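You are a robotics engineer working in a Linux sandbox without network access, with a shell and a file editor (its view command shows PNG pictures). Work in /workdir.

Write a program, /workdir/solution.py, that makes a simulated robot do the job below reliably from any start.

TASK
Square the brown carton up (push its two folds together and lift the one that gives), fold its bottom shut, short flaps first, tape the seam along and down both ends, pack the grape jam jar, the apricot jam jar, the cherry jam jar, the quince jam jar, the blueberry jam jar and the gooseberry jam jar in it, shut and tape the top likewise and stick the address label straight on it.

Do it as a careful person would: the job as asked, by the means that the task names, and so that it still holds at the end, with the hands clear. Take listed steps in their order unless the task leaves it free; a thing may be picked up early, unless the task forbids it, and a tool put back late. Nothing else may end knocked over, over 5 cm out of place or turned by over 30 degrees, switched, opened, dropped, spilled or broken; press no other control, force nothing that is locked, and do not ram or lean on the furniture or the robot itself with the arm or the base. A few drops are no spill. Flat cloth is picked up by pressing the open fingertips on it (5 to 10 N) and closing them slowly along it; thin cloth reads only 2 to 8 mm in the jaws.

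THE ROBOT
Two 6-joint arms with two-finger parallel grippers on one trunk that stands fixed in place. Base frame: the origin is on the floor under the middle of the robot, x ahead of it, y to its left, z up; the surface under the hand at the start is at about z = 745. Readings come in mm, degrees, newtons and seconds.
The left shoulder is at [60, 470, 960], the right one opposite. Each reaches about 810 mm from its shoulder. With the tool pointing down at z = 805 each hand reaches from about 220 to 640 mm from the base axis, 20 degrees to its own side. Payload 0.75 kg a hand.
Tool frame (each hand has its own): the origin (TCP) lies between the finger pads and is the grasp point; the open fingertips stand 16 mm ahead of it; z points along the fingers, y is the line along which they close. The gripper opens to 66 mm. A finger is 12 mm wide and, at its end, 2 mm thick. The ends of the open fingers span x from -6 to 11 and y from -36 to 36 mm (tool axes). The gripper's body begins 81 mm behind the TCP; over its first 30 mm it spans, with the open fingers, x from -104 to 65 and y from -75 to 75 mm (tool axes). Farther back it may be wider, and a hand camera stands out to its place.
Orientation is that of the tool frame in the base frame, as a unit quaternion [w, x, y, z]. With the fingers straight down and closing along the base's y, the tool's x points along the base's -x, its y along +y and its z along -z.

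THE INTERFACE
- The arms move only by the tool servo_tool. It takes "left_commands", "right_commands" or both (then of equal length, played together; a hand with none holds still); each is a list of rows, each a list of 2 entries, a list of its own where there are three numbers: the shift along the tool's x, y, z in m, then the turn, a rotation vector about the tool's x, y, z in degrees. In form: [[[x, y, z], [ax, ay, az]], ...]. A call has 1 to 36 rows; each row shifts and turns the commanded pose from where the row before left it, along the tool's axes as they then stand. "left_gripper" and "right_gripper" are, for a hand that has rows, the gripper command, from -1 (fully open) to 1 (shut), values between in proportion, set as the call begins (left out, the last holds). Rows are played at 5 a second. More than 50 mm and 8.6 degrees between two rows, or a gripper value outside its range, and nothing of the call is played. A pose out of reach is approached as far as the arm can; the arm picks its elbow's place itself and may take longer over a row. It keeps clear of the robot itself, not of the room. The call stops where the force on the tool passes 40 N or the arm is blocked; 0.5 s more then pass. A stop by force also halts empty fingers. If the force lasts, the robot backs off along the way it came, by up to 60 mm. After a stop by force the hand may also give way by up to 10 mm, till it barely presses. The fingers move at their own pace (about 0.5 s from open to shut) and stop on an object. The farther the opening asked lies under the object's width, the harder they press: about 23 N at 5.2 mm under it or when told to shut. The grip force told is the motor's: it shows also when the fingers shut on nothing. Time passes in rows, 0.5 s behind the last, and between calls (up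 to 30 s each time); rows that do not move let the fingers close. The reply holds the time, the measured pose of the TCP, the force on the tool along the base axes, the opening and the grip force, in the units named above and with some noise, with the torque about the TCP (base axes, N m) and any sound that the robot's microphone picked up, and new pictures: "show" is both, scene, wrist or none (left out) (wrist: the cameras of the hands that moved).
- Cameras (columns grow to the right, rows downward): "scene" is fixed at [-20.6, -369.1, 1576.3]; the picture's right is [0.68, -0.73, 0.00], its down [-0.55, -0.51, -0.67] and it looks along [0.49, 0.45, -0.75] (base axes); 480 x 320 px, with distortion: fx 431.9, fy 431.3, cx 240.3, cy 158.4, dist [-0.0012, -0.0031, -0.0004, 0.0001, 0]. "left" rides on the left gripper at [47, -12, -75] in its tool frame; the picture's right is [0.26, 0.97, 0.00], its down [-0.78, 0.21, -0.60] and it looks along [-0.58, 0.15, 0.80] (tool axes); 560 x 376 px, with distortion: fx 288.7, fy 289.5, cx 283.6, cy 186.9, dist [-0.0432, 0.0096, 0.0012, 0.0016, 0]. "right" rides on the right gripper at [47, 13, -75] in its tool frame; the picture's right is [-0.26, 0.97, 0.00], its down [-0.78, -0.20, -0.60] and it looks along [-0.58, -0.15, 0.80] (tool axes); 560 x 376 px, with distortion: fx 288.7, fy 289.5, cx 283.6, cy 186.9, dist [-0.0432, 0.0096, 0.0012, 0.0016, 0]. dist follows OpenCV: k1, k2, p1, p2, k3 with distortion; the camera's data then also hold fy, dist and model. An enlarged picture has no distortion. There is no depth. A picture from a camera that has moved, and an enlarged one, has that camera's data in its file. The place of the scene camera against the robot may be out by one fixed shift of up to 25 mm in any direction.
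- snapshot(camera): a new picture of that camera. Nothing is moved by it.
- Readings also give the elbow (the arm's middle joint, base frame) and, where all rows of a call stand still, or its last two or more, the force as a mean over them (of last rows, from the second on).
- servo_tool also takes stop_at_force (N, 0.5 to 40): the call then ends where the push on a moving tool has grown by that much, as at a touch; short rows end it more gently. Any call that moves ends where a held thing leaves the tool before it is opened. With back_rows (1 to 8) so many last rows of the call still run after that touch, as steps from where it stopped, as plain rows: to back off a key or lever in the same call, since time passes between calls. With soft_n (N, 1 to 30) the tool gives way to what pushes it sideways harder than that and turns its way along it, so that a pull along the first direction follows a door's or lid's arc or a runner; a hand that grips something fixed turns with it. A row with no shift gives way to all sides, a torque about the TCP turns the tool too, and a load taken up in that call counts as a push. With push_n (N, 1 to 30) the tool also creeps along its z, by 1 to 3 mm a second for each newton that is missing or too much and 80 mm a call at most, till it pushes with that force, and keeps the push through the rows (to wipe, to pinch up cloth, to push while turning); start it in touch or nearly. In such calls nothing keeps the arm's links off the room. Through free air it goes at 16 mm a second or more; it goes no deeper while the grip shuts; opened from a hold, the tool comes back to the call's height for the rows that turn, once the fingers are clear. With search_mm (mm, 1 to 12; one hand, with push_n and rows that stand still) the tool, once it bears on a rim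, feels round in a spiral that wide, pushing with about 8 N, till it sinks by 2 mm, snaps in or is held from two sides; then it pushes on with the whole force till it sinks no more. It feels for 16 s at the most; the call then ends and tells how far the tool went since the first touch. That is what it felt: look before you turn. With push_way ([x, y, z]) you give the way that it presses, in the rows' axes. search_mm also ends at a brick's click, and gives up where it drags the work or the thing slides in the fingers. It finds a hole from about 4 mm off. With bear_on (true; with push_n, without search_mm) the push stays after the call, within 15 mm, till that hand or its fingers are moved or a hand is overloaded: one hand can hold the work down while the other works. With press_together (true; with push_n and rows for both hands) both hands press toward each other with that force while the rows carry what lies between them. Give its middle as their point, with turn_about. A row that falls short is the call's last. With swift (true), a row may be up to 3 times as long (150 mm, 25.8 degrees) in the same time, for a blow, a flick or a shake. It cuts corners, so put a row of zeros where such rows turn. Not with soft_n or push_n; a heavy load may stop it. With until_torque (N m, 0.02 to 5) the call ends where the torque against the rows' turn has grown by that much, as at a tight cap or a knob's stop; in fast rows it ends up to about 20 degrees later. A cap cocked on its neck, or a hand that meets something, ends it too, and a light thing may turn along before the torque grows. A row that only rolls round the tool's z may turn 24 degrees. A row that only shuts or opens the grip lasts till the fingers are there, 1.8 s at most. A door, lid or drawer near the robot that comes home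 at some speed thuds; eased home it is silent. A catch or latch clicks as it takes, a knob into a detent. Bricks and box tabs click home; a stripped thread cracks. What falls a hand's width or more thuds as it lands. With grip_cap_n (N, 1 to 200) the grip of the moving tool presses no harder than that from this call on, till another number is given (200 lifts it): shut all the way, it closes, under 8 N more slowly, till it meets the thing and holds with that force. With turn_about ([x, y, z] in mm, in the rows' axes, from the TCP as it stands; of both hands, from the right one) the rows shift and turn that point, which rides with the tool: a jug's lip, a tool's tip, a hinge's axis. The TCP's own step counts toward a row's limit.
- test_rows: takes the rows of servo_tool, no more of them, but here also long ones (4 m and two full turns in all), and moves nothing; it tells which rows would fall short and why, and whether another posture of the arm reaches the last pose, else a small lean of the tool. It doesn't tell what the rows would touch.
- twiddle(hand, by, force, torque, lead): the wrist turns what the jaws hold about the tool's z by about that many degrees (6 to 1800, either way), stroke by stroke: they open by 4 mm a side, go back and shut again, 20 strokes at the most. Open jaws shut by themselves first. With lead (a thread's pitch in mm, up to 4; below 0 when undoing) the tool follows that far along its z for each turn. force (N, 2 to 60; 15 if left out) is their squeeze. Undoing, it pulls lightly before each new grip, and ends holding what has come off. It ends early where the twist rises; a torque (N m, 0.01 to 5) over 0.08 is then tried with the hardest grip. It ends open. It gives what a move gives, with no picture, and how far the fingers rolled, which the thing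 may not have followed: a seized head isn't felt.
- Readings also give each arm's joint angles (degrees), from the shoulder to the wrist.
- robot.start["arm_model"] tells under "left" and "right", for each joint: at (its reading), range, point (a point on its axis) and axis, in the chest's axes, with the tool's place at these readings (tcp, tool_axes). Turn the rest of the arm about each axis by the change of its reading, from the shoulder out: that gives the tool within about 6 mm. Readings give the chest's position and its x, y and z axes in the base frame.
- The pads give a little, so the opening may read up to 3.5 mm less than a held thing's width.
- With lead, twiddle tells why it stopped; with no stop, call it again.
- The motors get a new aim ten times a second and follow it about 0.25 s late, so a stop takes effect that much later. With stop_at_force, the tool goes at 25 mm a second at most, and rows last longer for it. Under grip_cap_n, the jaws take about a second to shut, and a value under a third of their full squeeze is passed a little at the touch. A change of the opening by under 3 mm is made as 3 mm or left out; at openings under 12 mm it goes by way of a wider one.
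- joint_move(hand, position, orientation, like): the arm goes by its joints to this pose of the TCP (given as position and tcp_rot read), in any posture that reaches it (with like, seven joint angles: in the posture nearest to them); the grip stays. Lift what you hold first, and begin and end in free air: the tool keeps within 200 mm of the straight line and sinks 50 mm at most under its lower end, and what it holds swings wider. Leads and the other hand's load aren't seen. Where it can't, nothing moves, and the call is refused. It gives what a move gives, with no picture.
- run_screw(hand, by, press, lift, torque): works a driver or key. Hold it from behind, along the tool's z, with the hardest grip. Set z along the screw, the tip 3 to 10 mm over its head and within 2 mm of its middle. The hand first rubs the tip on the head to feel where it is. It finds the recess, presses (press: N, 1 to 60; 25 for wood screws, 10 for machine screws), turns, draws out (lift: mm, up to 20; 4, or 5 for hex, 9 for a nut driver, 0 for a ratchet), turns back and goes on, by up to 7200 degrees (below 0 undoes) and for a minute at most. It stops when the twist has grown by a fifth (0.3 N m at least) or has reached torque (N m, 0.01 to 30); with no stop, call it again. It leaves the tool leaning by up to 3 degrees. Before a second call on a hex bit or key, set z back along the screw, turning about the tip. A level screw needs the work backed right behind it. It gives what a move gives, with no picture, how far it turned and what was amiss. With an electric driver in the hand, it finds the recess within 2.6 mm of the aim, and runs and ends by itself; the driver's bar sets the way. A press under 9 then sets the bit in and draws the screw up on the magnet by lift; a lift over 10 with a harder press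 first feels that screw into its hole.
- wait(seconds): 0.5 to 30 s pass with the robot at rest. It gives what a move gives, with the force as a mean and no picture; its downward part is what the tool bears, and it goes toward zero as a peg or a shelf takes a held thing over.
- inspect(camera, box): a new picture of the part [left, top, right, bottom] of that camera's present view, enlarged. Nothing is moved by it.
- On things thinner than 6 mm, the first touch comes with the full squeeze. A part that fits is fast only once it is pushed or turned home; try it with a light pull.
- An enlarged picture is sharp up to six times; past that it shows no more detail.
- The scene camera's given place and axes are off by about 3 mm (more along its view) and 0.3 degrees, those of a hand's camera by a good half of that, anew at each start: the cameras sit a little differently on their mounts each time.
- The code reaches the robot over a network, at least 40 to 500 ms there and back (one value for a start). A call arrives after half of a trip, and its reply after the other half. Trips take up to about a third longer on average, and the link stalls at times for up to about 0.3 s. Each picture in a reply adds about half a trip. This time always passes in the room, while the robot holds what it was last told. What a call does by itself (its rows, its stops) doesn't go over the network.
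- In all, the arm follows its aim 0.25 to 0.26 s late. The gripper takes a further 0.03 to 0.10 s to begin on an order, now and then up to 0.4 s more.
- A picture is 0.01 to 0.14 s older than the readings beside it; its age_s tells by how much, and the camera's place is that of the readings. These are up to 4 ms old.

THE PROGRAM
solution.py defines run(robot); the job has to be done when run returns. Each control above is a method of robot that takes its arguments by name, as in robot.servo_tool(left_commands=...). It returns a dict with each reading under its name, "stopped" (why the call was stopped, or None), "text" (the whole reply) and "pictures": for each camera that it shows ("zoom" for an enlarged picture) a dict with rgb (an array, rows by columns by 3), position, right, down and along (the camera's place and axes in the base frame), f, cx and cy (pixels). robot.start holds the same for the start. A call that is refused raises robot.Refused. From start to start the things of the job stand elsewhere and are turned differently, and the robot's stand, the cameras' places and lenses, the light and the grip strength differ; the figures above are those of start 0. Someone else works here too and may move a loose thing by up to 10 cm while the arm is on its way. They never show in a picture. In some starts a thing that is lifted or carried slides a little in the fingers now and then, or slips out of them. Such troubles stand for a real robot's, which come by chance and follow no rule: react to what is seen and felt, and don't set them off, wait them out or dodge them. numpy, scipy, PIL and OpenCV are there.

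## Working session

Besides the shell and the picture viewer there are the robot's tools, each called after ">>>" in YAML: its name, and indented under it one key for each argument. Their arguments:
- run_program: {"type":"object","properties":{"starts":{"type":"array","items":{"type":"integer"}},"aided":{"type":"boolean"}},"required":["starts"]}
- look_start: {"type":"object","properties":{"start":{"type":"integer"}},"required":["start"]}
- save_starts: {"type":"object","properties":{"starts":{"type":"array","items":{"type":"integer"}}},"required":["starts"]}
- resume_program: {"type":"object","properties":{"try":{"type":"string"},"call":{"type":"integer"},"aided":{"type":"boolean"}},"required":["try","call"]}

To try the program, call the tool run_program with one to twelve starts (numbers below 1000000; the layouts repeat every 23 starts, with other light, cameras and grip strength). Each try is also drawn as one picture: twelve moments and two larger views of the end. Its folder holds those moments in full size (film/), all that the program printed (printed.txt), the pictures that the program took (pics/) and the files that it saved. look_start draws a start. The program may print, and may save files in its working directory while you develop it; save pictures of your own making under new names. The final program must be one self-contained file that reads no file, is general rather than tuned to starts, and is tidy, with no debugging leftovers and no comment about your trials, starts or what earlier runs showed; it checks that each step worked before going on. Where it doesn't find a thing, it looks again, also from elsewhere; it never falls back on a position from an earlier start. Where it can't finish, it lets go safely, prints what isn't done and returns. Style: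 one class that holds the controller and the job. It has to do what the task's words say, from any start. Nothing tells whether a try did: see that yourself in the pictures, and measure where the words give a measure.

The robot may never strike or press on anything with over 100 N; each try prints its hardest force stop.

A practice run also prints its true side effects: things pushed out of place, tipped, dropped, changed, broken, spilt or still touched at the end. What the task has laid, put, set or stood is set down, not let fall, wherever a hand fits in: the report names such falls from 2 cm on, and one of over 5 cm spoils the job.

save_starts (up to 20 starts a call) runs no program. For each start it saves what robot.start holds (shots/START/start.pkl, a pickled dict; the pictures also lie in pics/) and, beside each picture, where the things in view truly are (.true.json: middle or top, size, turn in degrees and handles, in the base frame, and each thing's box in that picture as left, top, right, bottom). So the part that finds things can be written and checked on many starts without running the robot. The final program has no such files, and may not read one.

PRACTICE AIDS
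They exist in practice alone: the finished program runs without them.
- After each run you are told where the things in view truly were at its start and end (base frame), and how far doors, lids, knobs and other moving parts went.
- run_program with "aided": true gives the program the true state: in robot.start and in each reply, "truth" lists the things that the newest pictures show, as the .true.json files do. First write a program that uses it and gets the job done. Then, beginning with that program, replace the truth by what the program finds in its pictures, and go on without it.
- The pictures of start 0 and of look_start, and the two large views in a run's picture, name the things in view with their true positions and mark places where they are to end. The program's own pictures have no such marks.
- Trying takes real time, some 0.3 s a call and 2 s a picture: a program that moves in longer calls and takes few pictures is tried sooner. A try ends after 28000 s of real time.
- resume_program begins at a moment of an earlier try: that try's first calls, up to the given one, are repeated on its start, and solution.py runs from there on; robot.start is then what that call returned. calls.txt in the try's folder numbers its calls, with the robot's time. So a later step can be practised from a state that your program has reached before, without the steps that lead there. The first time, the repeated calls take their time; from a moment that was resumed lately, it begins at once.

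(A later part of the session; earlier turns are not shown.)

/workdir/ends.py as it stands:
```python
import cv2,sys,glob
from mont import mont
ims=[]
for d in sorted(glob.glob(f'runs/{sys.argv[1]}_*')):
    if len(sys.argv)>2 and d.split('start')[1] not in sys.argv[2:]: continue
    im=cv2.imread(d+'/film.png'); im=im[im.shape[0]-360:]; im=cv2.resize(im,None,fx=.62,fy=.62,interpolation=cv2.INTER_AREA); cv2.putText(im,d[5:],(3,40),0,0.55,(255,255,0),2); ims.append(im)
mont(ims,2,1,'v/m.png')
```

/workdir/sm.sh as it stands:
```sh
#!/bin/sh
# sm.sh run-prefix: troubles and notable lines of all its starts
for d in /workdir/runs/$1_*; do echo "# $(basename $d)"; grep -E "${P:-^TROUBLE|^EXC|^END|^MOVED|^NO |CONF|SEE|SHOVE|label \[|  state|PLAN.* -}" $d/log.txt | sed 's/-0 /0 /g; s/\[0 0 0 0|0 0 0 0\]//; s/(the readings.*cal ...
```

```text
truly, at the start (base frame, mm): brown carton middle [343.0, 113.0, 747.0], turned -94.0 degrees; grape jam jar middle [406.0, 480.0, 783.0], turned -117.0 degrees; brown carton inside top [301.0, 116.0, 818.0], turned -94.0 degrees; apricot jam jar middle [355.0, 406.0, 783.0], turned -139.0 degrees; cherry jam jar middle [479.0, 430.0, 783.0], turned -105.0 degrees; quince jam jar middle [427.0, 356.0, 783.0], turned -130.0 degrees; blueberry jam jar middle [551.0, 379.0, 783.0], turned -125.0 degrees; gooseberry jam jar middle [499.0, 306.0, 783.0], turned -113.0 degrees; address label middle [457.0, -231.0, 820.0], turned -81.0 degrees; brown carton back bottom flap middle [249.0, -20.0, 756.0], turned to 0.0 degrees (shut 90.0, open 0.0); brown carton back wall middle [333.0, -26.0, 756.0], turned to 178.0 degrees (shut 90.0, open 0.0); brown carton front bottom flap middle [259.0, 119.0, 747.0], turned to 0.0 degrees (shut 90.0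, open 0.0); brown carton left bottom flap middle [266.0, 149.0, 753.0], turned to 0.0 degrees (shut 90.0, open 0.0); brown carton left wall middle [345.0, 143.0, 753.0], turned to 2.0 degrees (shut 90.0, open 0.0); brown carton back top flap middle [416.0, -33.0, 756.0], turned to 0.0 degrees (shut 90.0, open 0.0); brown carton front top flap middle [427.0, 107.0, 747.0], turned to 0.0 degrees (shut 90.0, open 0.0)
truly, at the end (base frame, mm): brown carton middle [382.0, 72.0, 795.0], turned -36.0 degrees; address label middle [319.0, -1.0, 845.0], turned -127.0 degrees; brown carton left top flap middle [286.0, 53.0, 839.0], turned to 89.9 degrees (shut 90.0, open 0.0); red tape gun middle [356.0, -430.0, 774.0], turned 25.0 degrees; brown carton front top flap middle [361.0, 44.0, 843.0], turned to 90.2 degrees (shut 90.0, open 0.0); brown carton back top flap middle [318.0, -14.0, 843.0], turned to 90.2 degrees (shut 90.0, open 0.0); brown carton left wall middle [257.0, 74.0, 795.0], turned to 90.3 degrees (shut 90.0, open 0.0); label feeder middle [483.0, -227.0, 782.0], turned -81.0 degrees; brown carton right top flap middle [393.0, -24.0, 839.0], turned to 89.9 degrees (shut 90.0, open 0.0); brown carton back wall middle [297.0, -43.0, 795.0], turned to 89.7 degrees (shut 90.0, open 0.0); jam jar board middle [453.0, 393.0, 750.0], turned -125.0 degrees; brown carton right wall middle [422.0, -45.0, 795.0], turned to 90.3 degrees (shut 90.0, open 0.0)
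truly, parts that move: brown carton back bottom flap turns from 90 (shut) to 0 (open) degrees: 0 at the start, -11.2 to 90.3 on the way, 90 at the end; brown carton back wall turns from 90 (shut) to 0 (open) degrees: 178 at the start, 45 to 178 on the way, 89.7 at the end; brown carton front bottom flap turns from 90 (shut) to 0 (open) degrees: 0 at the start, -5.7 to 90.3 on the way, 90 at the end; brown carton left bottom flap turns from 90 (shut) to 0 (open) degrees: 0 at the start, -2.3 to 98.8 on the way, 89.7 at the end; brown carton left wall turns from 90 (shut) to 0 (open) degrees: 2 at the start, 2 to 135 on the way, 90.3 at the end; brown carton back top flap turns from 90 (shut) to 0 (open) degrees: 0 at the start, -5.5 to 90.3 on the way, 90.2 at the end; brown carton front top flap turns from 90 (shut) to 0 (open) degrees: 0 at the start, -23.3 to 90.3 on the way, 90.2 at the end; brown carton left top flap turns from 90 (shut) to 0 (open) degrees: 0 at the start, -43.5 to 90 on the way, 89.9 at the end
The parcel is done.

start 297: the program ran to its end; ended at 1474 s after 761 calls; force stops 0; side effects: none; picture: runs/140_start297/film.png
truly, at the start (base frame, mm): brown carton middle [394.0, -53.0, 747.0], turned 3.0 degrees; grape jam jar middle [380.0, 233.0, 783.0], turned -81.0 degrees; brown carton inside top [397.0, -95.0, 818.0], turned 3.0 degrees; apricot jam jar middle [381.0, 143.0, 783.0], turned -103.0 degrees; cherry jam jar middle [468.0, 234.0, 783.0], turned -69.0 degrees; quince jam jar middle [469.0, 145.0, 783.0], turned -94.0 degrees; blueberry jam jar middle [556.0, 236.0, 783.0], turned -89.0 degrees; gooseberry jam jar middle [557.0, 146.0, 783.0], turned -77.0 degrees; address label middle [468.0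, -266.0, 820.0], turned -96.0 degrees; jam jar board middle [468.0, 189.0, 750.0], turned -89.0 degrees; brown carton left wall middle [364.0, -54.0, 753.0], turned to 2.0 degrees (shut 90.0, open 0.0); brown carton left top flap middle [360.0, 25.0, 753.0], turned to 0.0 degrees (shut 90.0, open 0.0); brown carton front top flap middle [390.0, 31.0, 747.0], turned to 0.0 degrees (shut 90.0, open 0.0); brown carton left bottom flap middle [369.0, -134.0, 753.0], turned to 0.0 degrees (shut 90.0, open 0.0); brown carton front bottom flap middle [399.0, -137.0, 747.0], turned to 0.0 degrees (shut 90.0, open 0.0); brown carton back top flap middle [530.0, 39.0, 756.0], turned to 0.0 degrees (shut 90.0, open 0.0)
truly, at the end (base frame, mm): brown carton middle [375.0, 54.0, 795.0], turned -39.0 degrees; address label middle [306.0, -16.0, 845.0], turned -131.0 degrees; brown carton left top flap middle [276.0, 40.0, 839.0], turned to 89.9 degrees (shut 90.0, open 0.0); brown carton back top flap middle [304.0, -28.0, 843.0], turned to 90.2 degrees (shut 90.0, open 0.0); brown carton right top flap middle [381.0, -42.0, 839.0], turned to 89.9 degrees (shut 90.0, open 0.0); brown carton front top flap middle [353.0, 26.0, 843.0], turned to 90.2 degrees (shut 90.0, open 0.0); brown carton left wall middle [249.0, 63.0, 795.0], turned to 91.6 degrees (shut 90.0, open 0.0); label feeder middle [494.0, -269.0, 782.0], turned -96.0 degrees; brown carton back wall middle [282.0, -56.0, 795.0], turned to 88.4 degrees (shut 90.0, open 0.0); brown carton right wall middle [408.0, -65.0, 795.0], turned to 91.6 degrees (shut 90.0, open 0.0); jam jar board middle [468.0, 190.0, 750.0], turned -89.0 degrees; red tape gun middle [434.0, -477.0, 774.0], turned -10.0 degrees
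truly, parts that move: brown carton left wall turns from 90 (shut) to 0 (open) degrees: 2 at the start, 2 to 135 on the way, 91.6 at the end; brown carton left top flap turns from 90 (shut) to 0 (open) degrees: 0 at the start, -43.7 to 91.3 on the way, 89.9 at the end; brown carton front top flap turns from 90 (shut) to 0 (open) degrees: 0 at the start, -23.5 to 90.3 on the way, 90.2 at the end; brown carton left bottom flap turns from 90 (shut) to 0 (open) degrees: 0 at the start, -1.6 to 97.6 on the way, 89.7 at the end; brown carton front bottom flap turns from 90 (shut) to 0 (open) degrees: 0 at the start, -2.5 to 90.3 on the way, 90 at the end; brown carton back top flap turns from 90 (shut) to 0 (open) degrees: 0 at the start, 0 to 90.3 on the way, 90.2 at the end; brown carton back wall turns from 90 (shut) to 0 (open) degrees: 178 at the start, 45 to 178 on the way, 88.4 at the end; brown carton back bottom flap turns from 90 (shut) to 0 (open) degrees: 0 at the start, -11.6 to 90.3 on the way, 90 at the end
Trouble: the quince isn't where it was
The parcel is done.

start 279: the program ran to its end; ended at 1457 s after 670 calls; force stops 0; side effects: none; picture: runs/140_start279/film.png
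truly, at the start (base frame, mm): grape jam jar middle [409.0, 277.0, 783.0], turned 99.0 degrees; brown carton inside top [331.0, -66.0, 818.0], turned -17.0 degrees; apricot jam jar middle [407.0, 367.0, 783.0], turned 77.0 degrees; cherry jam jar middle [321.0, 275.0, 783.0], turned 111.0 degrees; quince jam jar middle [319.0, 365.0, 783.0], turned 86.0 degrees; blueberry jam jar middle [233.0, 273.0, 783.0], turned 91.0 degrees; gooseberry jam jar middle [231.0, 362.0, 783.0], turned 103.0 degrees; address label middle [484.0, -313.0, 820.0], turned -103.0 degrees; brown carton left wall middle [314.0, -17.0, 753.0], turned to 2.0 degrees (shut 90.0, open 0.0); brown carton left top flap middle [337.0, 59.0, 753.0], turned to 0.0 degrees (shut 90.0, open 0.0); brown carton front top flap middle [367.0, 54.0, 747.0], turned to 0.0 degrees (shut 90.0, open 0.0); brown carton left bottom flap middle [291.0, -94.0, 753.0], turned to 0.0 degrees (shut 90.0, open 0.0); brown carton front bottom flap middle [319.0, -106.0, 747.0], turned to 0.0 degrees (shut 90.0, open 0.0); brown carton back wall middle [477.0, -66.0, 756.0], turned to 178.0 degrees (shut 90.0, open 0.0); brown carton back top flap middle [501.0, 14.0, 756.0], turned to 0.0 degrees (shut 90.0, open 0.0); brown carton back bottom flap middle [453.0, -147.0, 756.0], turned to 0.0 degrees (shut 90.0, open 0.0)
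truly, at the end (base frame, mm): brown carton middle [387.0, 66.0, 795.0], turned -37.0 degrees; address label middle [322.0, -4.0, 845.0], turned -128.0 degrees; brown carton left top flap middle [289.0, 48.0, 839.0], turned to 89.9 degrees (shut 90.0, open 0.0); jam jar board middle [320.0, 320.0, 750.0], turned 91.0 degrees; brown carton front top flap middle [366.0, 37.0, 843.0], turned to 90.2 degrees (shut 90.0, open 0.0); brown carton back top flap middle [319.0, -18.0, 843.0], turned to 90.2 degrees (shut 90.0, open 0.0); brown carton left wall middle [261.0, 71.0, 795.0], turned to 91.5 degrees (shut 90.0, open 0.0); brown carton right top flap middle [396.0, -29.0, 839.0], turned to 89.9 degrees (shut 90.0, open 0.0); label feeder middle [510.0, -318.0, 782.0], turned -103.0 degrees; brown carton back wall middle [298.0, -47.0, 795.0], turned to 88.5 degrees (shut 90.0, open 0.0); brown carton right wall middle [424.0, -52.0, 795.0], turned to 91.5 degrees (shut 90.0, open 0.0); red tape gun middle [409.0, -518.0, 774.0], turned 8.0 degrees
truly, parts that move: brown carton left wall turns from 90 (shut) to 0 (open) degrees: 2 at the start, 2 to 135 on the way, 91.5 at the end; brown carton left top flap turns from 90 (shut) to 0 (open) degrees: 0 at the start, -43.9 to 90 on the way, 89.9 at the end; brown carton front top flap turns from 90 (shut) to 0 (open) degrees: 0 at the start, -22.8 to 90.3 on the way, 90.2 at the end; brown carton left bottom flap turns from 90 (shut) to 0 (open) degrees: 0 at the start, -1 to 97.3 on the way, 89.7 at the end; brown carton front bottom flap turns from 90 (shut) to 0 (open) degrees: 0 at the start, -6.1 to 90.3 on the way, 90 at the end; brown carton back wall turns from 90 (shut) to 0 (open) degrees: 178 at the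 start, 45 to 178 on the way, 88.5 at the end; brown carton back top flap turns from 90 (shut) to 0 (open) degrees: 0 at the start, -0.3 to 90.3 on the way, 90.2 at the end; brown carton back bottom flap turns from 90 (shut) to 0 (open) degrees: 0 at the start, -11.2 to 90.3 on the way, 90 at the end
The parcel is done.
```

```bash
cd /workdir
mkdir -p bak/140 && cp p*.py dev2.py bak/140/; P="^TROUBLE|^EXC|^NO |BEHIND|CONF|SEE|  tape|label \[|PLAN.* -|give 1" N=20 C=130 ./sm.sh 140 | sed 's/np.float64//g'; python3 ends.py 140
```

```text
# 140_start278
  give 18
  give 18
  give 18
  tape 1.0 [(1.0), (1.0)]
  tape 1.0 [(1.0), (1.0)]
  label [  0. -25.] -18 0.14
  label [ -7. -27.] -1 0.94
# 140_start279
  tape 1.0 [(1.0), (1.0)]
  tape 1.0 [(1.0), (1.0)]
  label [  0. -25.] -18 0.13
  label [ -8. -24.] -1 0.94
# 140_start280
  CONF 387 49 y3.6 r90 k1.6  0.28/57
TROUBLE open_up:1647/move:1105/play:1101/check:1070 the right hand fell short call 80
  tape 0.043478260869565216 [(1.0), (1.0)]
  tape 1.0 [(1.0), (1.0)]
  tape 1.0 [(1.0), (1.0)]
  label [  0. -25.] -18 0.14
  label [ -9. -24.] 1 0.90
# 140_start281
TROUBLE set_up:1811/square_up:1739/confirm:1484/check_place:1476 the carton isn't where it was call 123
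  tape 1.0 [(1.0), (1.0)]
TROUBLE pack:2387/move:1105/play:1101/check:1070  6 (left hand): the held thing left the tool call 503
  tape 1.0 [(1.0), (1.0)]
  label [  0. -25.] -18 0.14
  label [ -9. -25.] -1 0.92
# 140_start282
  tape 1.0 [(1.0), (1.0)]
  tape 1.0 [(1.0), (1.0)]
  label [  0. -25.] -18 0.13
  label [ -8. -30.] -1 0.86
# 140_start284
TROUBLE wrapped:2717/set_up:1811/square_up:1746 a fold hasn't gone between the fingers call 116
TROUBLE square_up:1747/move_both:1118/play:1101/check:1070  9 (right hand): the held thing left the tool call 145
TROUBLE wrapped:2717/set_up:1811/square_up:1746 a fold hasn't gone between the fingers call 174
  tape 1.0 [(1.0), (1.0)]
TROUBLE pack:2388/move:1105/play:1101/check:1070  4 (left hand): the held thing left the tool call 577
  tape 1.0 [(1.0), (1.0)]
  label [  0. -25.] -18 0.15
  label [ -9. -27.] -1 0.93
# 140_start285
  tape 0.21739130434782608 [(0.0), (0.4)]
  tape 1.0 [(1.0), (1.0)]
  SEE find gooseberry 499 302 812 0.48/24 
  tape 1.0 [(1.0), (1.0)]
  label [  0. -25.] -18 0.13
  label [ -8. -25.] -1 0.94
# 140_start287
  tape 1.0 [(1.0), (1.0)]
TROUBLE pack:2387/move:1105/play:1101/check:1070  6 (left hand): the held thing left the tool call 442
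TROUBLE pack:2387/move:1105/play:1101/check:1070  6 (left hand): the held thing left the tool call 492
  tape 1.0 [(1.0), (1.0)]
  label [ -0. -25.] -18 0.13
  label [-10. -30.] 0 0.86
# 140_start291
NO RIP
NO RIP
NO RIP
TROUBLE wrapped:2717/close_end:2175/tape_end:2182/run_tape:2097 the tape doesn't stick to the carton call 317
  tape 1.0 [(1.0), (1.0)]
  SEE pack gooseberry 484 316 811 0.11/24 
TROUBLE wrapped:2717/pack:2382/confirm_thing:1490/check_place:1476 the gooseberry isn't where it was call 588
  tape 1.0 [(1.0), (1.0)]
  label [  0. -25.] -18 0.13
  label [ -8. -17.] 0 0.94
# 140_start292
TROUBLE wrapped:2717/set_up:1811/square_up:1746 a fold hasn't gone between the fingers call 115
  tape 1.0 [(1.0), (1.0)]
TROUBLE take_gun:2026/move:1105/play:1101/check:1070  6 (right hand): the held thing left the tool call 620
  tape 1.0 [(1.0), (1.0)]
  label [  0. -25.] -18 0.13
  label [-11. -28.] -1 0.95
# 140_start294
  tape 1.0 [(1.0), (1.0)]
  tape 1.0 [(1.0), (1.0)]
  label [  0. -25.] -18 0.14
  label [-11. -26.] 0 0.94
# 140_start297
  tape 1.0 [(1.0), (1.0)]
  SEE pack quince 470 147 813 0.16/24 
TROUBLE wrapped:2717/pack:2382/confirm_thing:1490/check_place:1476 the quince isn't where it was call 476
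  tape 1.0 [(1.0), (1.0)]
  label [-58. -30.] -24 0.17
  label [ -9. -27.] -2 0.95
```

View /workdir/v/m.png

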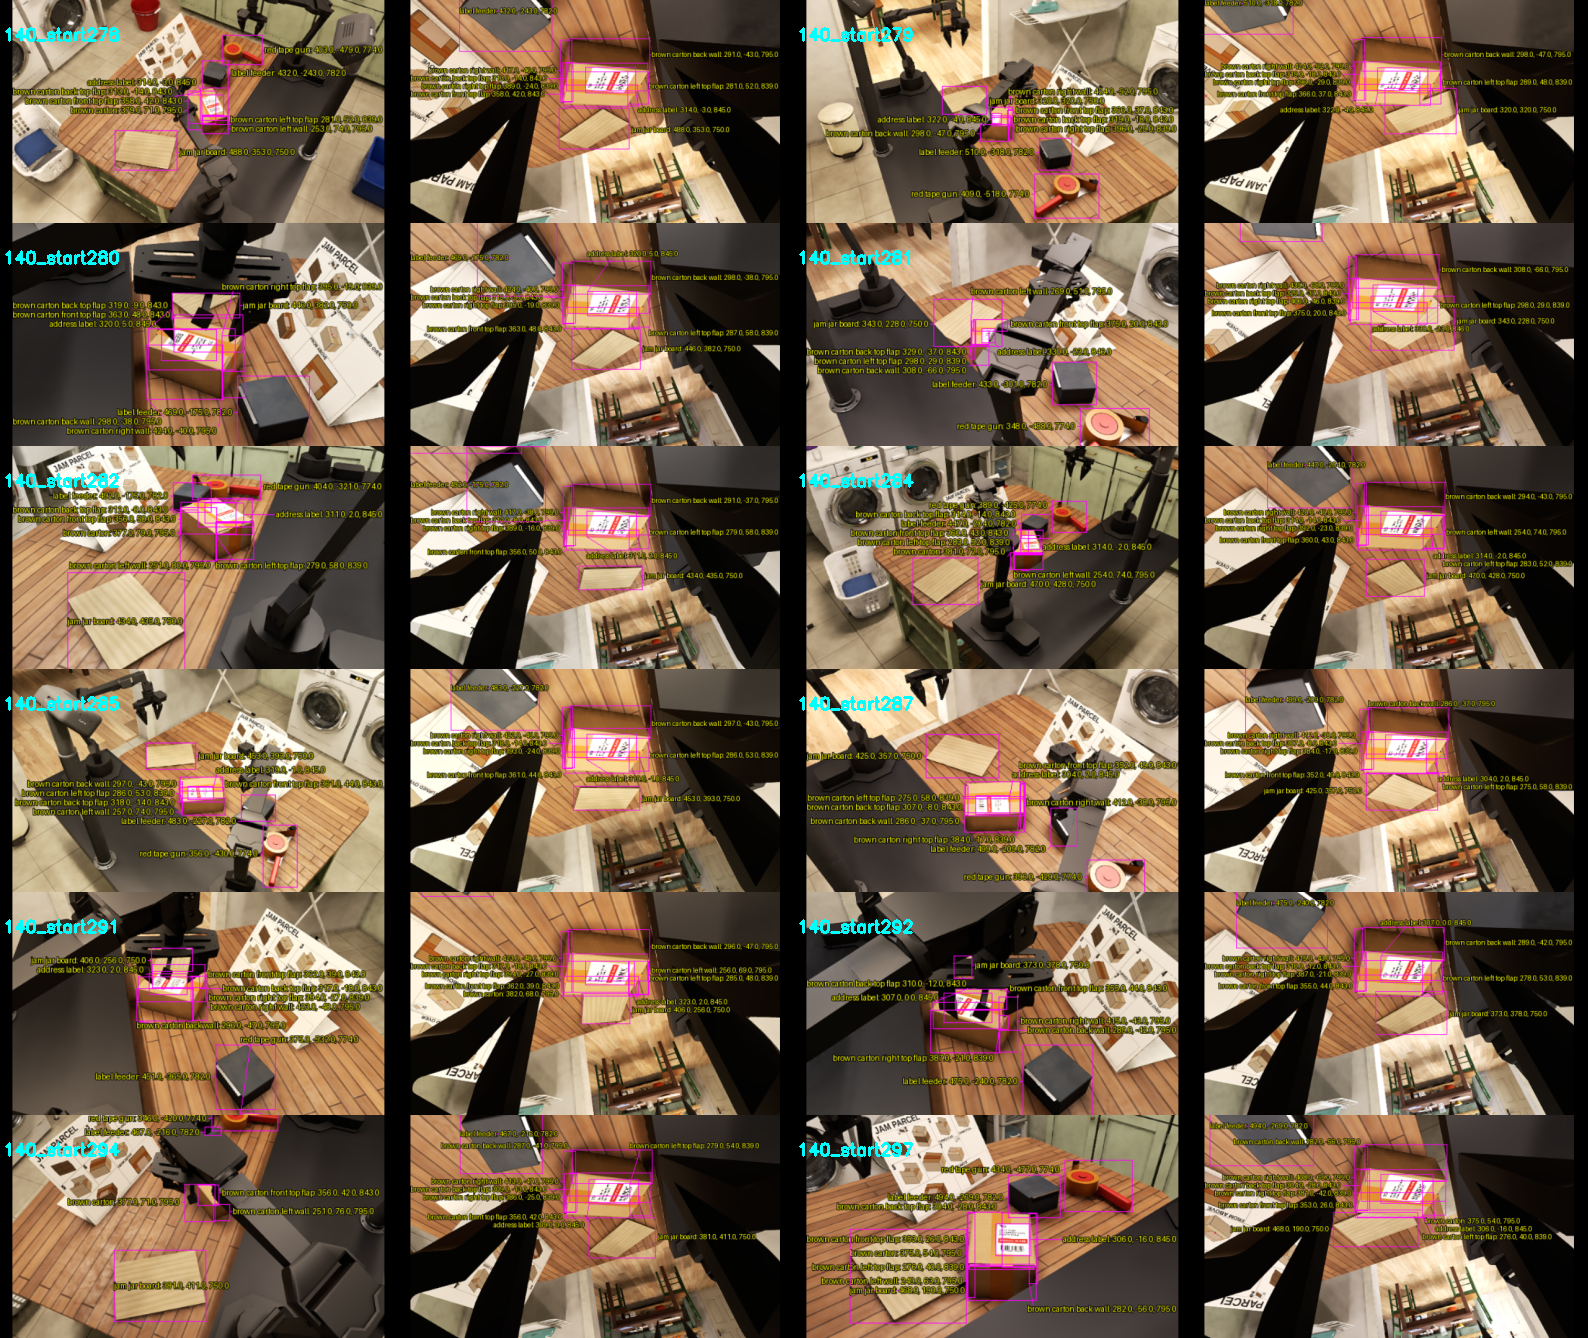

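```bash
cd /workdir && ls && ls runs | tail -15 && wc -l p*.py final.py solution.py && for f in p1_geo.py p2_img.py p2b_fit.py p3_ctl.py p4_vis.py p5_job.py; do cmp $f bak/140/$f; done
```

```text
__pycache__
bak
cal.pkl
cal10.py
cal11.py
cal12.py
cal8.py
cal9.py
chk.py
chk2.py
core.py
des.py
dev.py
dev2.py
dry.py
drysum.sh
e1.py
e10.py
e2.py
e3.py
e4.py
e5.py
e6.py
e7.py
e8.py
e9.py
ed.py
ends.py
fin.py
final.py
gun.py
lay.py
lg.sh
m1.py
m2.py
m3.py
m4.py
mk.sh
mksurv.py
mktruth.py
mont.py
old
p1_geo.py
p2_img.py
p2b_fit.py
p3_ctl.py
p4_vis.py
p5_job.py
pics
pr_a.py
pr_j.py
probe.py
runs
savecal.py
shots
show.sh
sk.py
sm.sh
solution.py
st.py
start0
surv
t1.py
t10.py
t11.py
t12.py
t13.py
t14.py
t15.py
t16.py
t17.py
t18.py
t19.py
t2.py
t20.py
t21.py
t22.py
t23.py
t24.py
t25.py
t26.py
t3.py
t30.py
t31.py
t32.py
t33.py
t4.py
t40.py
t41.py
t42.py
t43.py
t44.py
t45.py
t46.py
t47.py
t48.py
t49.py
t5.py
t50.py
t51.py
t52.py
t53.py
t54.py
t55.py
t56.py
t57.py
t58.py
t59.py
t6.py
t60.py
t61.py
t62.py
t63.py
t64.py
t65.py
t66.py
t67.py
t68.py
t69.py
t7.py
t70.py
t71.py
t72.py
t73.py
t74.py
t8.py
t9.py
tp.sh
truth
v
vt.py
137_start268
138_start235
139_start235
140_start278
140_start279
140_start280
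140_start281
140_start282
140_start284
140_start285
140_start287
140_start291
140_start292
140_start294
140_start297
   589 p1_geo.py
    91 p2_img.py
   307 p2b_fit.py
   303 p3_ctl.py
   200 p4_vis.py
  1063 p5_job.py
    18 pr_a.py
    18 pr_j.py
    18 probe.py
  2485 final.py
  2725 solution.py
  7817 total
```

```bash
cd /workdir && grep -n "def " p5_job.py && cat fin.py
```

```text
4:    def site(self, points, x, y, enough=40):
10:    def at_work(self, state):
12:        def placed(place):
15:        def points(place):
20:    def opening(self, state):
22:        def planned(side):
37:    def lay_out(self):
39:        def score(state):
43:        def as_goal(state):
68:    def room_to_squeeze(self, state, hand, facing, along):
71:    def way_to_slide(self, goal):
78:        def state(node):
82:        def free(node):
86:        def fits(node, hand, facing, along):
89:        def room(node, grip):
111:    def slide(self, goal):
133:    def open_up(self):
169:    def standing(self, skew):
171:        def sited(line):
179:    def standing_up(self, lying, upright, any_way=False):
181:        def way(hand, about, spot, pitch, roll):
192:    def pinch(self, hand):
196:    def carry(self, hand, poses, end):
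215:    def turn_to(self, place, yaw):
228:    def square_up(self):
233:        def room(hand):
266:    def shove(self, place, yaw):
277:        def keys(share):
281:        def planned(share, turn):
297:    def centre(self, loaded=False, slack=1.7):
306:    def set_up(self):
326:    def upright(self):
333:    def roll_flap(self, flap, farthest, rest):
338:        def rolling(along, lean, roll, angle, back=0):
341:        def score(option):
361:    def crease_short_flaps(self, deepest):
392:    def hold_short_flaps(self):
413:    def start_long_flap(self, empty):
434:    def shut_flaps(self, empty):
450:        def pushing(middle, side, roll, angle, radius, out=0):
468:        def astride(along, side, roll, angle, radius, out=0):
487:    def holding_gun(self, place, axes, spot=np.zeros(3)):
492:    def resting_gun(self, place, height=0, nose=0):
496:    def taping(self, along, height, tilt, shift=0):
506:    def plan_taping(self):
508:        def score(option):
518:    def take_gun(self):
541:    def bear_gun(self, seat):
545:    def see_gun(self):
552:    def check_gun(self):
558:    def put_gun(self):
560:        def way(place):
563:        def score(place):
581:    def run_tape(self, press):
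590:        def roll(*keys, step=6, push=None, give=0):
641:    def hold_aside(self, M, u, v):
643:        def pressing(roll, height):
653:    def taped(self):
658:        def covered(points):
673:    def close_end(self, empty):
687:    def tape_end(self, empty):
699:    def righting(self, lying):
703:        def score(option):
711:    def tip_over(self):
716:        def lying(x, y, turned):
719:        def keys(x, y, turned):
726:        def planned(*place):
729:        def score(place):
750:    def turn_over(self):
765:    def spread_flaps(self):
769:        def rolling(flap, farthest, lean, roll, share, back=0):
784:    def spare_places(self, name):
792:    def turn_jar(self, name, middle, yaws, last):
799:        def poses(yaw, lean, roll, turn, place, swing):
804:        def score(option):
834:    def grip_jar(self, name, way):
840:    def stand_jar(self, name):
849:    def pack(self, name):
862:        def lid(height=0):
867:        def in_carton(pitch, lean, height):
871:        def at_jar(pitch, lean, turn, height):
876:        def poses(*option):
880:        def score(option):
915:    def stick_label(self):
921:        def taking(turn, lean, roll, along, height):
925:        def laying(turn, lean, roll, along, height):
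929:        def wiping(lean, turn, roll, along, height):
932:        def poses(option):
936:        def score(option):
971:    def on_label(self, along, height):
976:    def labelled(self):
986:    def label(self):
995:    def retrace(self, hand, poses):
1001:    def draw_off(self, hand):
1008:    def let_go(self, *hands):
1019:    def recover(self):
1024:    def persist(self, step, recover, tries=7):
1036:    def steps(self):
1045:    def work(self):
1062:def run(robot):
"""clean build -> final.py"""
import re,sys
s=''.join(open(f).read() for f in 'p1_geo.py p2_img.py p2b_fit.py p3_ctl.py p4_vis.py p5_job.py'.split())
s=''.join(l for l in s.splitlines(True) if not re.match(r'\s*self\.(note\w*|mark)\(',l))
open('final.py','w').write(s); compile(s,'final.py','exec'); print(len(s.splitlines()),'lines',len(s),'chars')
```

```bash
cd /workdir && sed -n 1,332p p5_job.py
```

```text
    # ------------------------------------------------------------------ setting the carton up

    def site(self, points, x, y, enough=40):
        """How good the best place near this one is, where the points that belong to it keep clear of everything, and it."""
        places = [(x + dx, y + dy) for dx in range(-10, 21, 5) for dy in range(-120, 36, 5)]
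        return max((min(gaps(points(place), self.fixed()).min(), enough) - 0.2 * np.linalg.norm(place - vec(x, y)), place)
                   for place in places)

    def at_work(self, state):
        """The carton upright where both hands have room to work on it, and the right arm can run the gun along it."""
        def placed(place):
            return changed(state, place, WORK_YAW + place[1] / 10, 0)

        def points(place):
            return np.r_[outline(placed(place)), skin([block((-135, -32, 0), (140, 32, 60), *carton_pose(placed(place)))])]

        return placed(self.site(points, 335, 10, 14)[1])

    def opening(self, state):
        """The side from which a hand hooks the flat in this state, its poses and the pinning hand's, and how well they suit."""
        def planned(side):
            hooks, pins = HANDS[::side]
            hook, hook_room = self.choose(hooks, partial(hooking, side), product((-35, -15), (45, 55, 65)),
                                          [(state, 0, 10), (state, 0), (state, 40), (state, 90)])
            if min(hook_room, room) < -10:
                return side, None, None, min(hook_room, room) - 20
            options = product((-80, -95), (47, 41, 36), (0, -10, 10, -20, 20, -30, 30), (1, -1))
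            pin, pin_room = self.choose(pins, partial(pinning, side, state), options,
                                        [(134, 30), (131, 0), (104, 0)], self.fixed() + [rising], 0, 7)
            return side, hook, pin, min(room, hook_room + 4, pin_room)

        room = 2 * gaps(outline(state), self.fixed()).min()
        rising = block((-170, -110, 70), (170, 110, 140), ground(state)[0], rot(EZ, state[2]))
        return max(map(planned, (1, -1)), key=lambda found: found[-1])

    def lay_out(self):
        """Slide the flat to where both hands can work on it, its folds near and far."""
        def score(state):
            value = self.opening(state)[-1]
            return min(value, self.standing_up(opened(state), upright)[1]) if value > -15 else value

        def as_goal(state):
            value = score(state)
            if value > -15:
                for hand in HANDS:
                    value = min(value, 6 + best(ALONGS, partial(self.room_to_squeeze, state, hand, 90), 4)[1])
            return value

        upright = self.standing(opened(self.box)[4])
        places = [changed(self.box, vec(x, y) + 170 * heading(yaw)[:2], yaw)
                  for x, y, yaw in product((198, 212), range(-95, 96, 10), range(-15, 16, 5))]
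        places.sort(key=lambda state: abs(abs(state[1]) - 55) + 3 * abs(state[2] - 4 * np.sign(state[1]))
                    + abs(state[0] - 368) + 0.3 * abs(state[1] - self.box[1]))
        goal, value = best(places, as_goal, enough=7)
        for slides in range(7):
            self.note("GOAL", goal[:3], round(value))
            room = score(self.box) if abs(wrap(self.box[2])) < 20 else -99
            if room > min(3, value - 3) - 1.5 * slides:
                return
            if not self.slide(goal):
                if room > -8:
                    return
                places = [state for state in places if abs(state - goal).max() > 12]
                goal, value = best(places, as_goal, enough=7)
        raise RuntimeError("the flat carton won't slide into place")

    def room_to_squeeze(self, state, hand, facing, along):
        return best((-1, 1), lambda roll: self.suits(hand, [squeezing(hand, facing, along, roll, state, 6)])[0])[1]

    def way_to_slide(self, goal):
        """Search for a way to slide the flat to the goal; gives the first grip on it and the states that it passes."""
        start, cell = self.box, vec(14, 14, 8)
        target = np.round(np.r_[goal[:2] - start[:2], wrap(goal[2] - start[2])] / cell)
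        grips = [(facing, left, right) for facing in (0, 90, 180, 270) for left in ALONGS
                 for right in (left, left - 34, left + 34) if max(abs(left), abs(right)) < (136 if facing % 180 else 75)]

        def state(node):
            return goal if all(node == target) else start + np.r_[cell * node, np.zeros(10)]

        @cache
        def free(node):
            return gaps(outline(state(node)), self.fixed()).min()

        @cache
        def fits(node, hand, facing, along):
            return self.room_to_squeeze(state(node), hand, facing, along)

        def room(node, grip):
            if free(node) < min(3, free((0, 0, 0)), free(tuple(target))) or sin(state(node)[2] + grip[0]) < 0.1:
                return -99
            return min(max(free(node), 0), *[fits(node, hand, grip[0], along) for hand, along in zip(HANDS, grip[1:])])

        queue, seen = [(0, 0, (((0, 0, 0), grip),)) for grip in grips], set()
        while queue and len(seen) < 30000:
            _, cost, way = heappop(queue)
            node, grip = way[-1]
            if way[-1] in seen or seen.add(way[-1]) or room(node, grip) < -4:
                continue
            if all(node == target):
                leg = [state(node) for node, _ in takewhile(lambda part: part[1] == way[0][1], way)]
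                self.note("WAY", len(seen), round(cost), [(state(n)[:3].round().tolist(), g) for (n, g), (_, h) in zip(way, way[1:] + ((0, 0),)) if g != h])
                return way[0][1], leg[1:] or leg
            cost += max(0, 8 - room(node, grip)) / 3 + abs(grip[1] - grip[2]) / 200
            moves = [(tuple(a + b for a, b in zip(node, by)), grip, np.linalg.norm(by))
                     for by in product((-1, 0, 1), repeat=3)]
            for near, other, length in moves + [(node, other, 6) for other in grips if node != (0, 0, 0)]:
                heappush(queue, (cost + length + 3 * np.linalg.norm(near - target), cost + length, (*way, (near, other))))
        return None, []

    def slide(self, goal):
        """Squeeze the flat between both hands, and slide it as far toward the goal as one grip allows, if any does."""
        start, (grip, path) = self.box, self.way_to_slide(goal)
        for count in range(len(path), 0, -1):
            path = path[:count]
            found = [self.choose(hand, partial(squeezing, hand, grip[0], along), [(-1,), (1,)],
                                 [(state, 6) for state in (start, *path)]) for hand, along in zip(HANDS, grip[1:])]
            if min(value for _, value in found) > -6:
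                break
        else:
            return False
        hands = {hand: maker for hand, (maker, _) in zip(HANDS, found)}
        self.go_both(hands, [(start, 10, 40), (path[-1],)])
        self.confirm()
        self.move_both(hands, (start, 9, 12), (start, 9), grip=66, step=8)
        self.move_both(hands, (start, -2), step=2, pushes=inward(start[2] + grip[0] + 180, 7))
        self.move_both(hands, *[(state, -2) for state in path], step=8, pushes=inward(path[-1][2] + grip[0] + 180, 7))
        self.move_both(hands, (path[-1], 8), step=3, pushes=inward(0, 0))
        self.move_both(hands, (path[-1], 15, 50))
        self.find_carton(path[-1], start)
        return True

    def open_up(self):
        """Pin the flat's lower side down, push the far fold against the pin and lift it."""
        self.lay_out()
        flat, (_, u, v) = self.box, ground(self.box)
        side, hooking_at, pin = self.opening(flat)[:3]
        (hooks, pins), pull, hook = HANDS[::side], unit(u + 0.28 * side * v), partial(hooking_at, flat)
        self.note("PIN", side, pin.args[2:])
        self.go(pins, pin(134, 30), pin(104, 0))
        self.go(hooks, moved(hook(0, 10), 40 * EZ), hook(90))
        self.confirm()
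        self.move(pins, pin(131, 8), grip=0)
        self.move(pins, pin(131, -7), step=2)
        level = self.lag(pins)[2] - 7
        self.note("table", round(level, 1))
        self.move(pins, pin(133, level + 5.5), pin(124, level + 5.5), step=2)
        self.settle(pins, 1)
        self.move(pins, pin(114, level + 5.5), pin(111, level + 3), pin(108, level - 1), step=2)
        self.note("landed", round(self.lag(pins)[2] - 1, 1))
        self.move(pins, pin(108, level + 2), push=-10 * EZ)
        hook = partial(hooking_at, self.confirm(hooks))
        self.move(hooks, moved(hook(0, 10), 12 * EZ), hook(0, 10), step=4, grip=66)
        self.move(hooks, hook(0), step=3, push=-4 * pull)
        self.move(hooks, hook(6), hook(12), step=4)
        self.note_state()
        self.move(pins, pin(104, level + 2), step=3, push=4 * side * v - 10 * EZ)
        self.play({hand: [self.aim(hand)] * 3 for hand in HANDS}, pushes={pins: 5 * pull - 25 * EZ, hooks: -10 * pull})
        self.move(hooks, hook(18, 0, 136), hook(25, 0, 136), step=4)
        self.note_state()
        self.move(hooks, *[hook(angle, 3, 130) for angle in range(30, 91, 5)], step=12)
        self.note_state()
        self.move(hooks, *[hook(angle, 3, 130) for angle in range(85, 34, -5)], hook(35, 25), step=15, push=0 * EZ)
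        self.move(pins, pin(104, level + 10), pin(134, 30), push=0 * EZ)
        self.find_carton(opened(flat), flat)
        if self.box[4] < 25:
            raise RuntimeError("the carton stays flat")

    def standing(self, skew):
        """The tube upright with its folds left and right, where it has room to swing as it lands and to be squeezed."""
        def sited(line):
            tube, *squeezed = [carton(0, 0, line - diagonal(angle)[1], 0, angle) for angle in (skew, 90, 135)]
            points = outline(*squeezed, *[changed(tube, swing * ground(tube)[2][:2]) for swing in (-35, 0, 35)])
            value, place = self.site(lambda place: points + vec(*place, 0), 345, 40, 30)
            return value - 0.3 * abs(line - 90), changed(tube, place)

        return max(map(sited, (90, 80, 100, 72)), key=lambda found: found[0])[1]

    def standing_up(self, lying, upright, any_way=False):
        """A hand, its poses that stand the lying tube up and the state that they end in, and how well they suit."""
        def way(hand, about, spot, pitch, roll):
            end = changed(upright, yaw=lying[2] + wrap(upright[2] + about - lying[2]))
            return hand, carrying(lying, end, 90, 2, *spot, pitch, roll, 26), end

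        options = product(["right"], [0], ((-65, 0), (-65, -15), (-77, -15), (-68, -28)), (25, 35), (1, -1))
        if any_way:
            spots = product((-65, -77, -45), (0, -15, 15, -28, 30, 45))
            options = product(HANDS[::-1], (0, 180), spots, (25, 35, 48), (1, -1))
        option, value = best(options, lambda option: self.suits(*way(*option)[:2])[0])
        return way(*option), value

    def pinch(self, hand):
        if not 0.8 < self.grip(hand, 0) < 9:
            raise RuntimeError("the jaws missed the flap")

    def carry(self, hand, poses, end):
        """Take the carton by a flap and set it down in another state."""
        self.go(hand, *poses)
        self.confirm()
        self.move(hand, poses[1], step=15, grip=66)
        self.pinch(hand)
        self.way_back[hand] = partial(self.retrace, hand, poses[1:-2])
        self.move(hand, *poses[2:-3])
        self.note_state()
        self.release(hand)
        self.move(hand, poses[-3], step=3)
        self.shift(hand, max(0, self.lag(hand)[2] - 5) * EZ)
        self.note_state()
        self.grip(hand, 30)
        self.note_state()
        self.move(hand, *poses[-2:], step=12)
        self.note_state()
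        self.find_carton(end, self.box)

    def turn_to(self, place, yaw):
        """Lift the upright carton a little by a long flap, and set it down at this place and yaw, or halfway there."""
        start = self.box
        turns = sorted((wrap(yaw - start[2]), wrap(yaw + 180 - start[2])), key=abs)
        options = [(hand, changed(start, place, start[2] + share * turn), 35, flap, along, lean, 0, roll)
                   for share in (1, 0.5) for turn in turns if abs(turn) < 125 for lean in (0, 15, -15)
                   for along in (0, -40, 40) for hand in HANDS for flap in (2, 0) for roll in (1, -1)]
        (hand, *option), value = best(options, lambda o: self.suits(o[0], carrying(start, *o[1:]))[0], 6)
        self.note("TURN", hand, option[0][:3], option[1:], round(value))
        if value < -10:
            raise RuntimeError("no hand has room to turn the carton")
        self.carry(hand, carrying(start, *option), option[0])

    def square_up(self):
        """Squeeze the two folds toward each other, farther each time, until the tube springs back square.

        Half-open jaws centre the folds; a sharp fold would jam deep in them, so it is pushed with narrow ones.
        """
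        def room(hand):
            poses = [cradling(hand, self.box, *key) for key in ((self.box[4], 70), (self.box[4],), (150,))]
            return self.suits(hand, poses)[0]

        farthest = 142
        for _ in range(8):
            tube, skew = self.box, self.box[4]
            if skew > 85:
                return
            if abs(fold_line(tube) - 90) > 25 or min(map(room, HANDS)) < -5:
                upright = self.standing(skew)
                self.turn_to(upright[:2], upright[2])
                continue
            hands = {hand: partial(cradling, hand, tube) for hand in HANDS}
            width, end = (26, farthest) if skew > 57 else (np.interp(skew, (28, 52), (8, 15)), 108)
            self.go_both(hands, [(skew, 70), (skew,), (150,)])
            self.confirm()
            self.move_both(hands, (skew, 10), grip=60, step=15)
            self.move_both(hands, (skew, 7), grip=26)
            self.move_both(hands, (skew, 5, width), step=5)
            self.move_both(hands, (skew, 5, width), grip=width)
            self.move_both(hands, (skew, 0, width), step=4)
            if sum(np.linalg.norm(self.lag(hand)[:2]) for hand in HANDS) > 6.5:
                raise RuntimeError("a fold hasn't gone between the fingers")
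            self.move_both(hands, *[(angle, -4, width) for angle in np.linspace(skew, end, 12)], step=10)
            self.note_state()
            self.call("wait", seconds=6)
            self.move_both(hands, *[(angle, 0, width) for angle in np.linspace(end, skew, 8)], (skew, 30), step=10)
            sprung = 65 if end < farthest else 90
            self.find_carton(changed(tube, yaw=tube[2] + diagonal(skew)[1] - diagonal(sprung)[1], skew=sprung), tube)
            farthest += 5 * (skew > 57)
        raise RuntimeError("the carton won't stay square")

    def shove(self, place, yaw):
        """Slide the upright carton between both hands to this place and yaw, or part of the way.

        The loose tube is caged by two corners; once an end is shut, the carton is clasped by its end walls.
        """
        self.upright()
        start, way = self.box, np.r_[place - self.box[:2], wrap(yaw - self.box[2]), np.zeros(10)]
        maker, turns, options, force = caging, (0, -90, 90), (55, 45, 65), 0
        if is_shut(start) or is_shut(start, lower=True):
            maker, turns, options, force = clasping, (0, -20, 20, -40, 40), (1, -1), 7

        def keys(share):
            states = [start + part * way for part in np.linspace(0, share, 5)]
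            return [(start, 35, 40), (start, 8), *zip(states), (states[-1], 5), (states[-1], 35, 40)]

        def planned(share, turn):
            return {hand: self.choose(hand, partial(maker, hand, turn), zip(options), keys(share)) for hand in HANDS}

        option, value = best(product((1, 0.5, 0.25), turns), lambda o: min(found[1] for found in planned(*o).values()), 3)
        self.note("SHOVE", way[:3], maker.__name__, option, round(value))
        if value < -8:
            raise RuntimeError("the hands have no room round the carton")
        hands, path = {hand: found[0] for hand, found in planned(*option).items()}, keys(option[0])
        self.go_both(hands, path)
        self.confirm()
        for leg, step, push in ((path[1:2], 12, 0), (path[2:3], 2, force), (path[3:-2], 5, force),
                                (path[-2:-1], 1, 0), (path[-1:], 12, 0)):
            self.move_both(hands, *leg, step=step, grip=66, pushes=inward(leg[-1][0][2], push))
            self.note_state()
        self.find_carton(path[-1][0], start)

    def centre(self, loaded=False, slack=1.7):
        """Bring the upright carton to where both hands and the tape gun have room."""
        for _ in range(3):
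            goal, light = self.at_work(self.box), not loaded and max(self.box[5], self.box[7]) < 15
            off = max(np.linalg.norm(self.box[:2] - goal[:2]) / 11, abs(wrap(2 * (self.box[2] - goal[2]))) / 4)
            if off < slack:
                return
            (self.turn_to if light else self.shove)(goal[:2], goal[2])

    def set_up(self):
        """From whatever state the flat carton has got to, make it a square tube that stands on its flaps."""
        if self.box[4] < 25:
            self.open_up()
        if self.box[3] > 45:
            upright = self.standing(self.box[4])
            way, value = self.standing_up(self.box, upright)
            if value < -3:
                way, value = self.standing_up(self.box, upright, any_way=True)
            self.note("STAND", way[0], way[2][:3], round(value))
            if value < -10:
                raise RuntimeError("no hand reaches the lying tube's flap")
            self.carry(*way)
        if self.box[3] > 45:
            raise RuntimeError("the carton doesn't stand")
        self.square_up()
        self.centre(slack=1)

    # ------------------------------------------------------------------ flaps

    def upright(self):
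        """The upright carton's middle, and the ways along it (away from the robot) and across it."""
        if abs(wrap(self.box[2] - WORK_YAW)) > 90:
            self.box = np.r_[self.box[:2], wrap(self.box[2] + 180), self.box[3:5],
                             np.roll(self.box[5:].reshape(2, 4), 2, 1).ravel()]
        return carton_pose(self.box)[0], *ground(self.box)[1:]
```

```bash
cd /workdir && for d in runs/140_*; do echo "== $d"; grep -iE "squeez|fold hasn|TROUBLE" $d/log.txt | cut -c1-200 | head -14; done
```

```text
== runs/140_start278
== runs/140_start279
== runs/140_start280
TROUBLE open_up:1647/move:1105/play:1101/check:1070 the right hand fell short call 80
== runs/140_start281
TROUBLE set_up:1811/square_up:1739/confirm:1484/check_place:1476 the carton isn't where it was call 123
TROUBLE pack:2387/move:1105/play:1101/check:1070 stopped in row 6 (left hand): the held thing left the tool; the commanded pose is now the measured one call 503
== runs/140_start282
== runs/140_start284
TROUBLE wrapped:2717/set_up:1811/square_up:1746 a fold hasn't gone between the fingers call 116
TROUBLE square_up:1747/move_both:1118/play:1101/check:1070 stopped in row 9 (right hand): the held thing left the tool; the commanded pose is now the measured one call 145
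TROUBLE wrapped:2717/set_up:1811/square_up:1746 a fold hasn't gone between the fingers call 174
TROUBLE pack:2388/move:1105/play:1101/check:1070 stopped in row 4 (left hand): the held thing left the tool; the commanded pose is now the measured one call 577
== runs/140_start285
== runs/140_start287
TROUBLE pack:2387/move:1105/play:1101/check:1070 stopped in row 6 (left hand): the held thing left the tool; the commanded pose is now the measured one call 442
TROUBLE pack:2387/move:1105/play:1101/check:1070 stopped in row 6 (left hand): the held thing left the tool; the commanded pose is now the measured one call 492
== runs/140_start291
TROUBLE wrapped:2717/close_end:2175/tape_end:2182/run_tape:2097 the tape doesn't stick to the carton call 317
TROUBLE wrapped:2717/pack:2382/confirm_thing:1490/check_place:1476 the gooseberry isn't where it was call 588
== runs/140_start292
TROUBLE wrapped:2717/set_up:1811/square_up:1746 a fold hasn't gone between the fingers call 115
TROUBLE take_gun:2026/move:1105/play:1101/check:1070 stopped in row 6 (right hand): the held thing left the tool; the commanded pose is now the measured one call 620
== runs/140_start294
== runs/140_start297
TROUBLE wrapped:2717/pack:2382/confirm_thing:1490/check_place:1476 the quince isn't where it was call 476
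```

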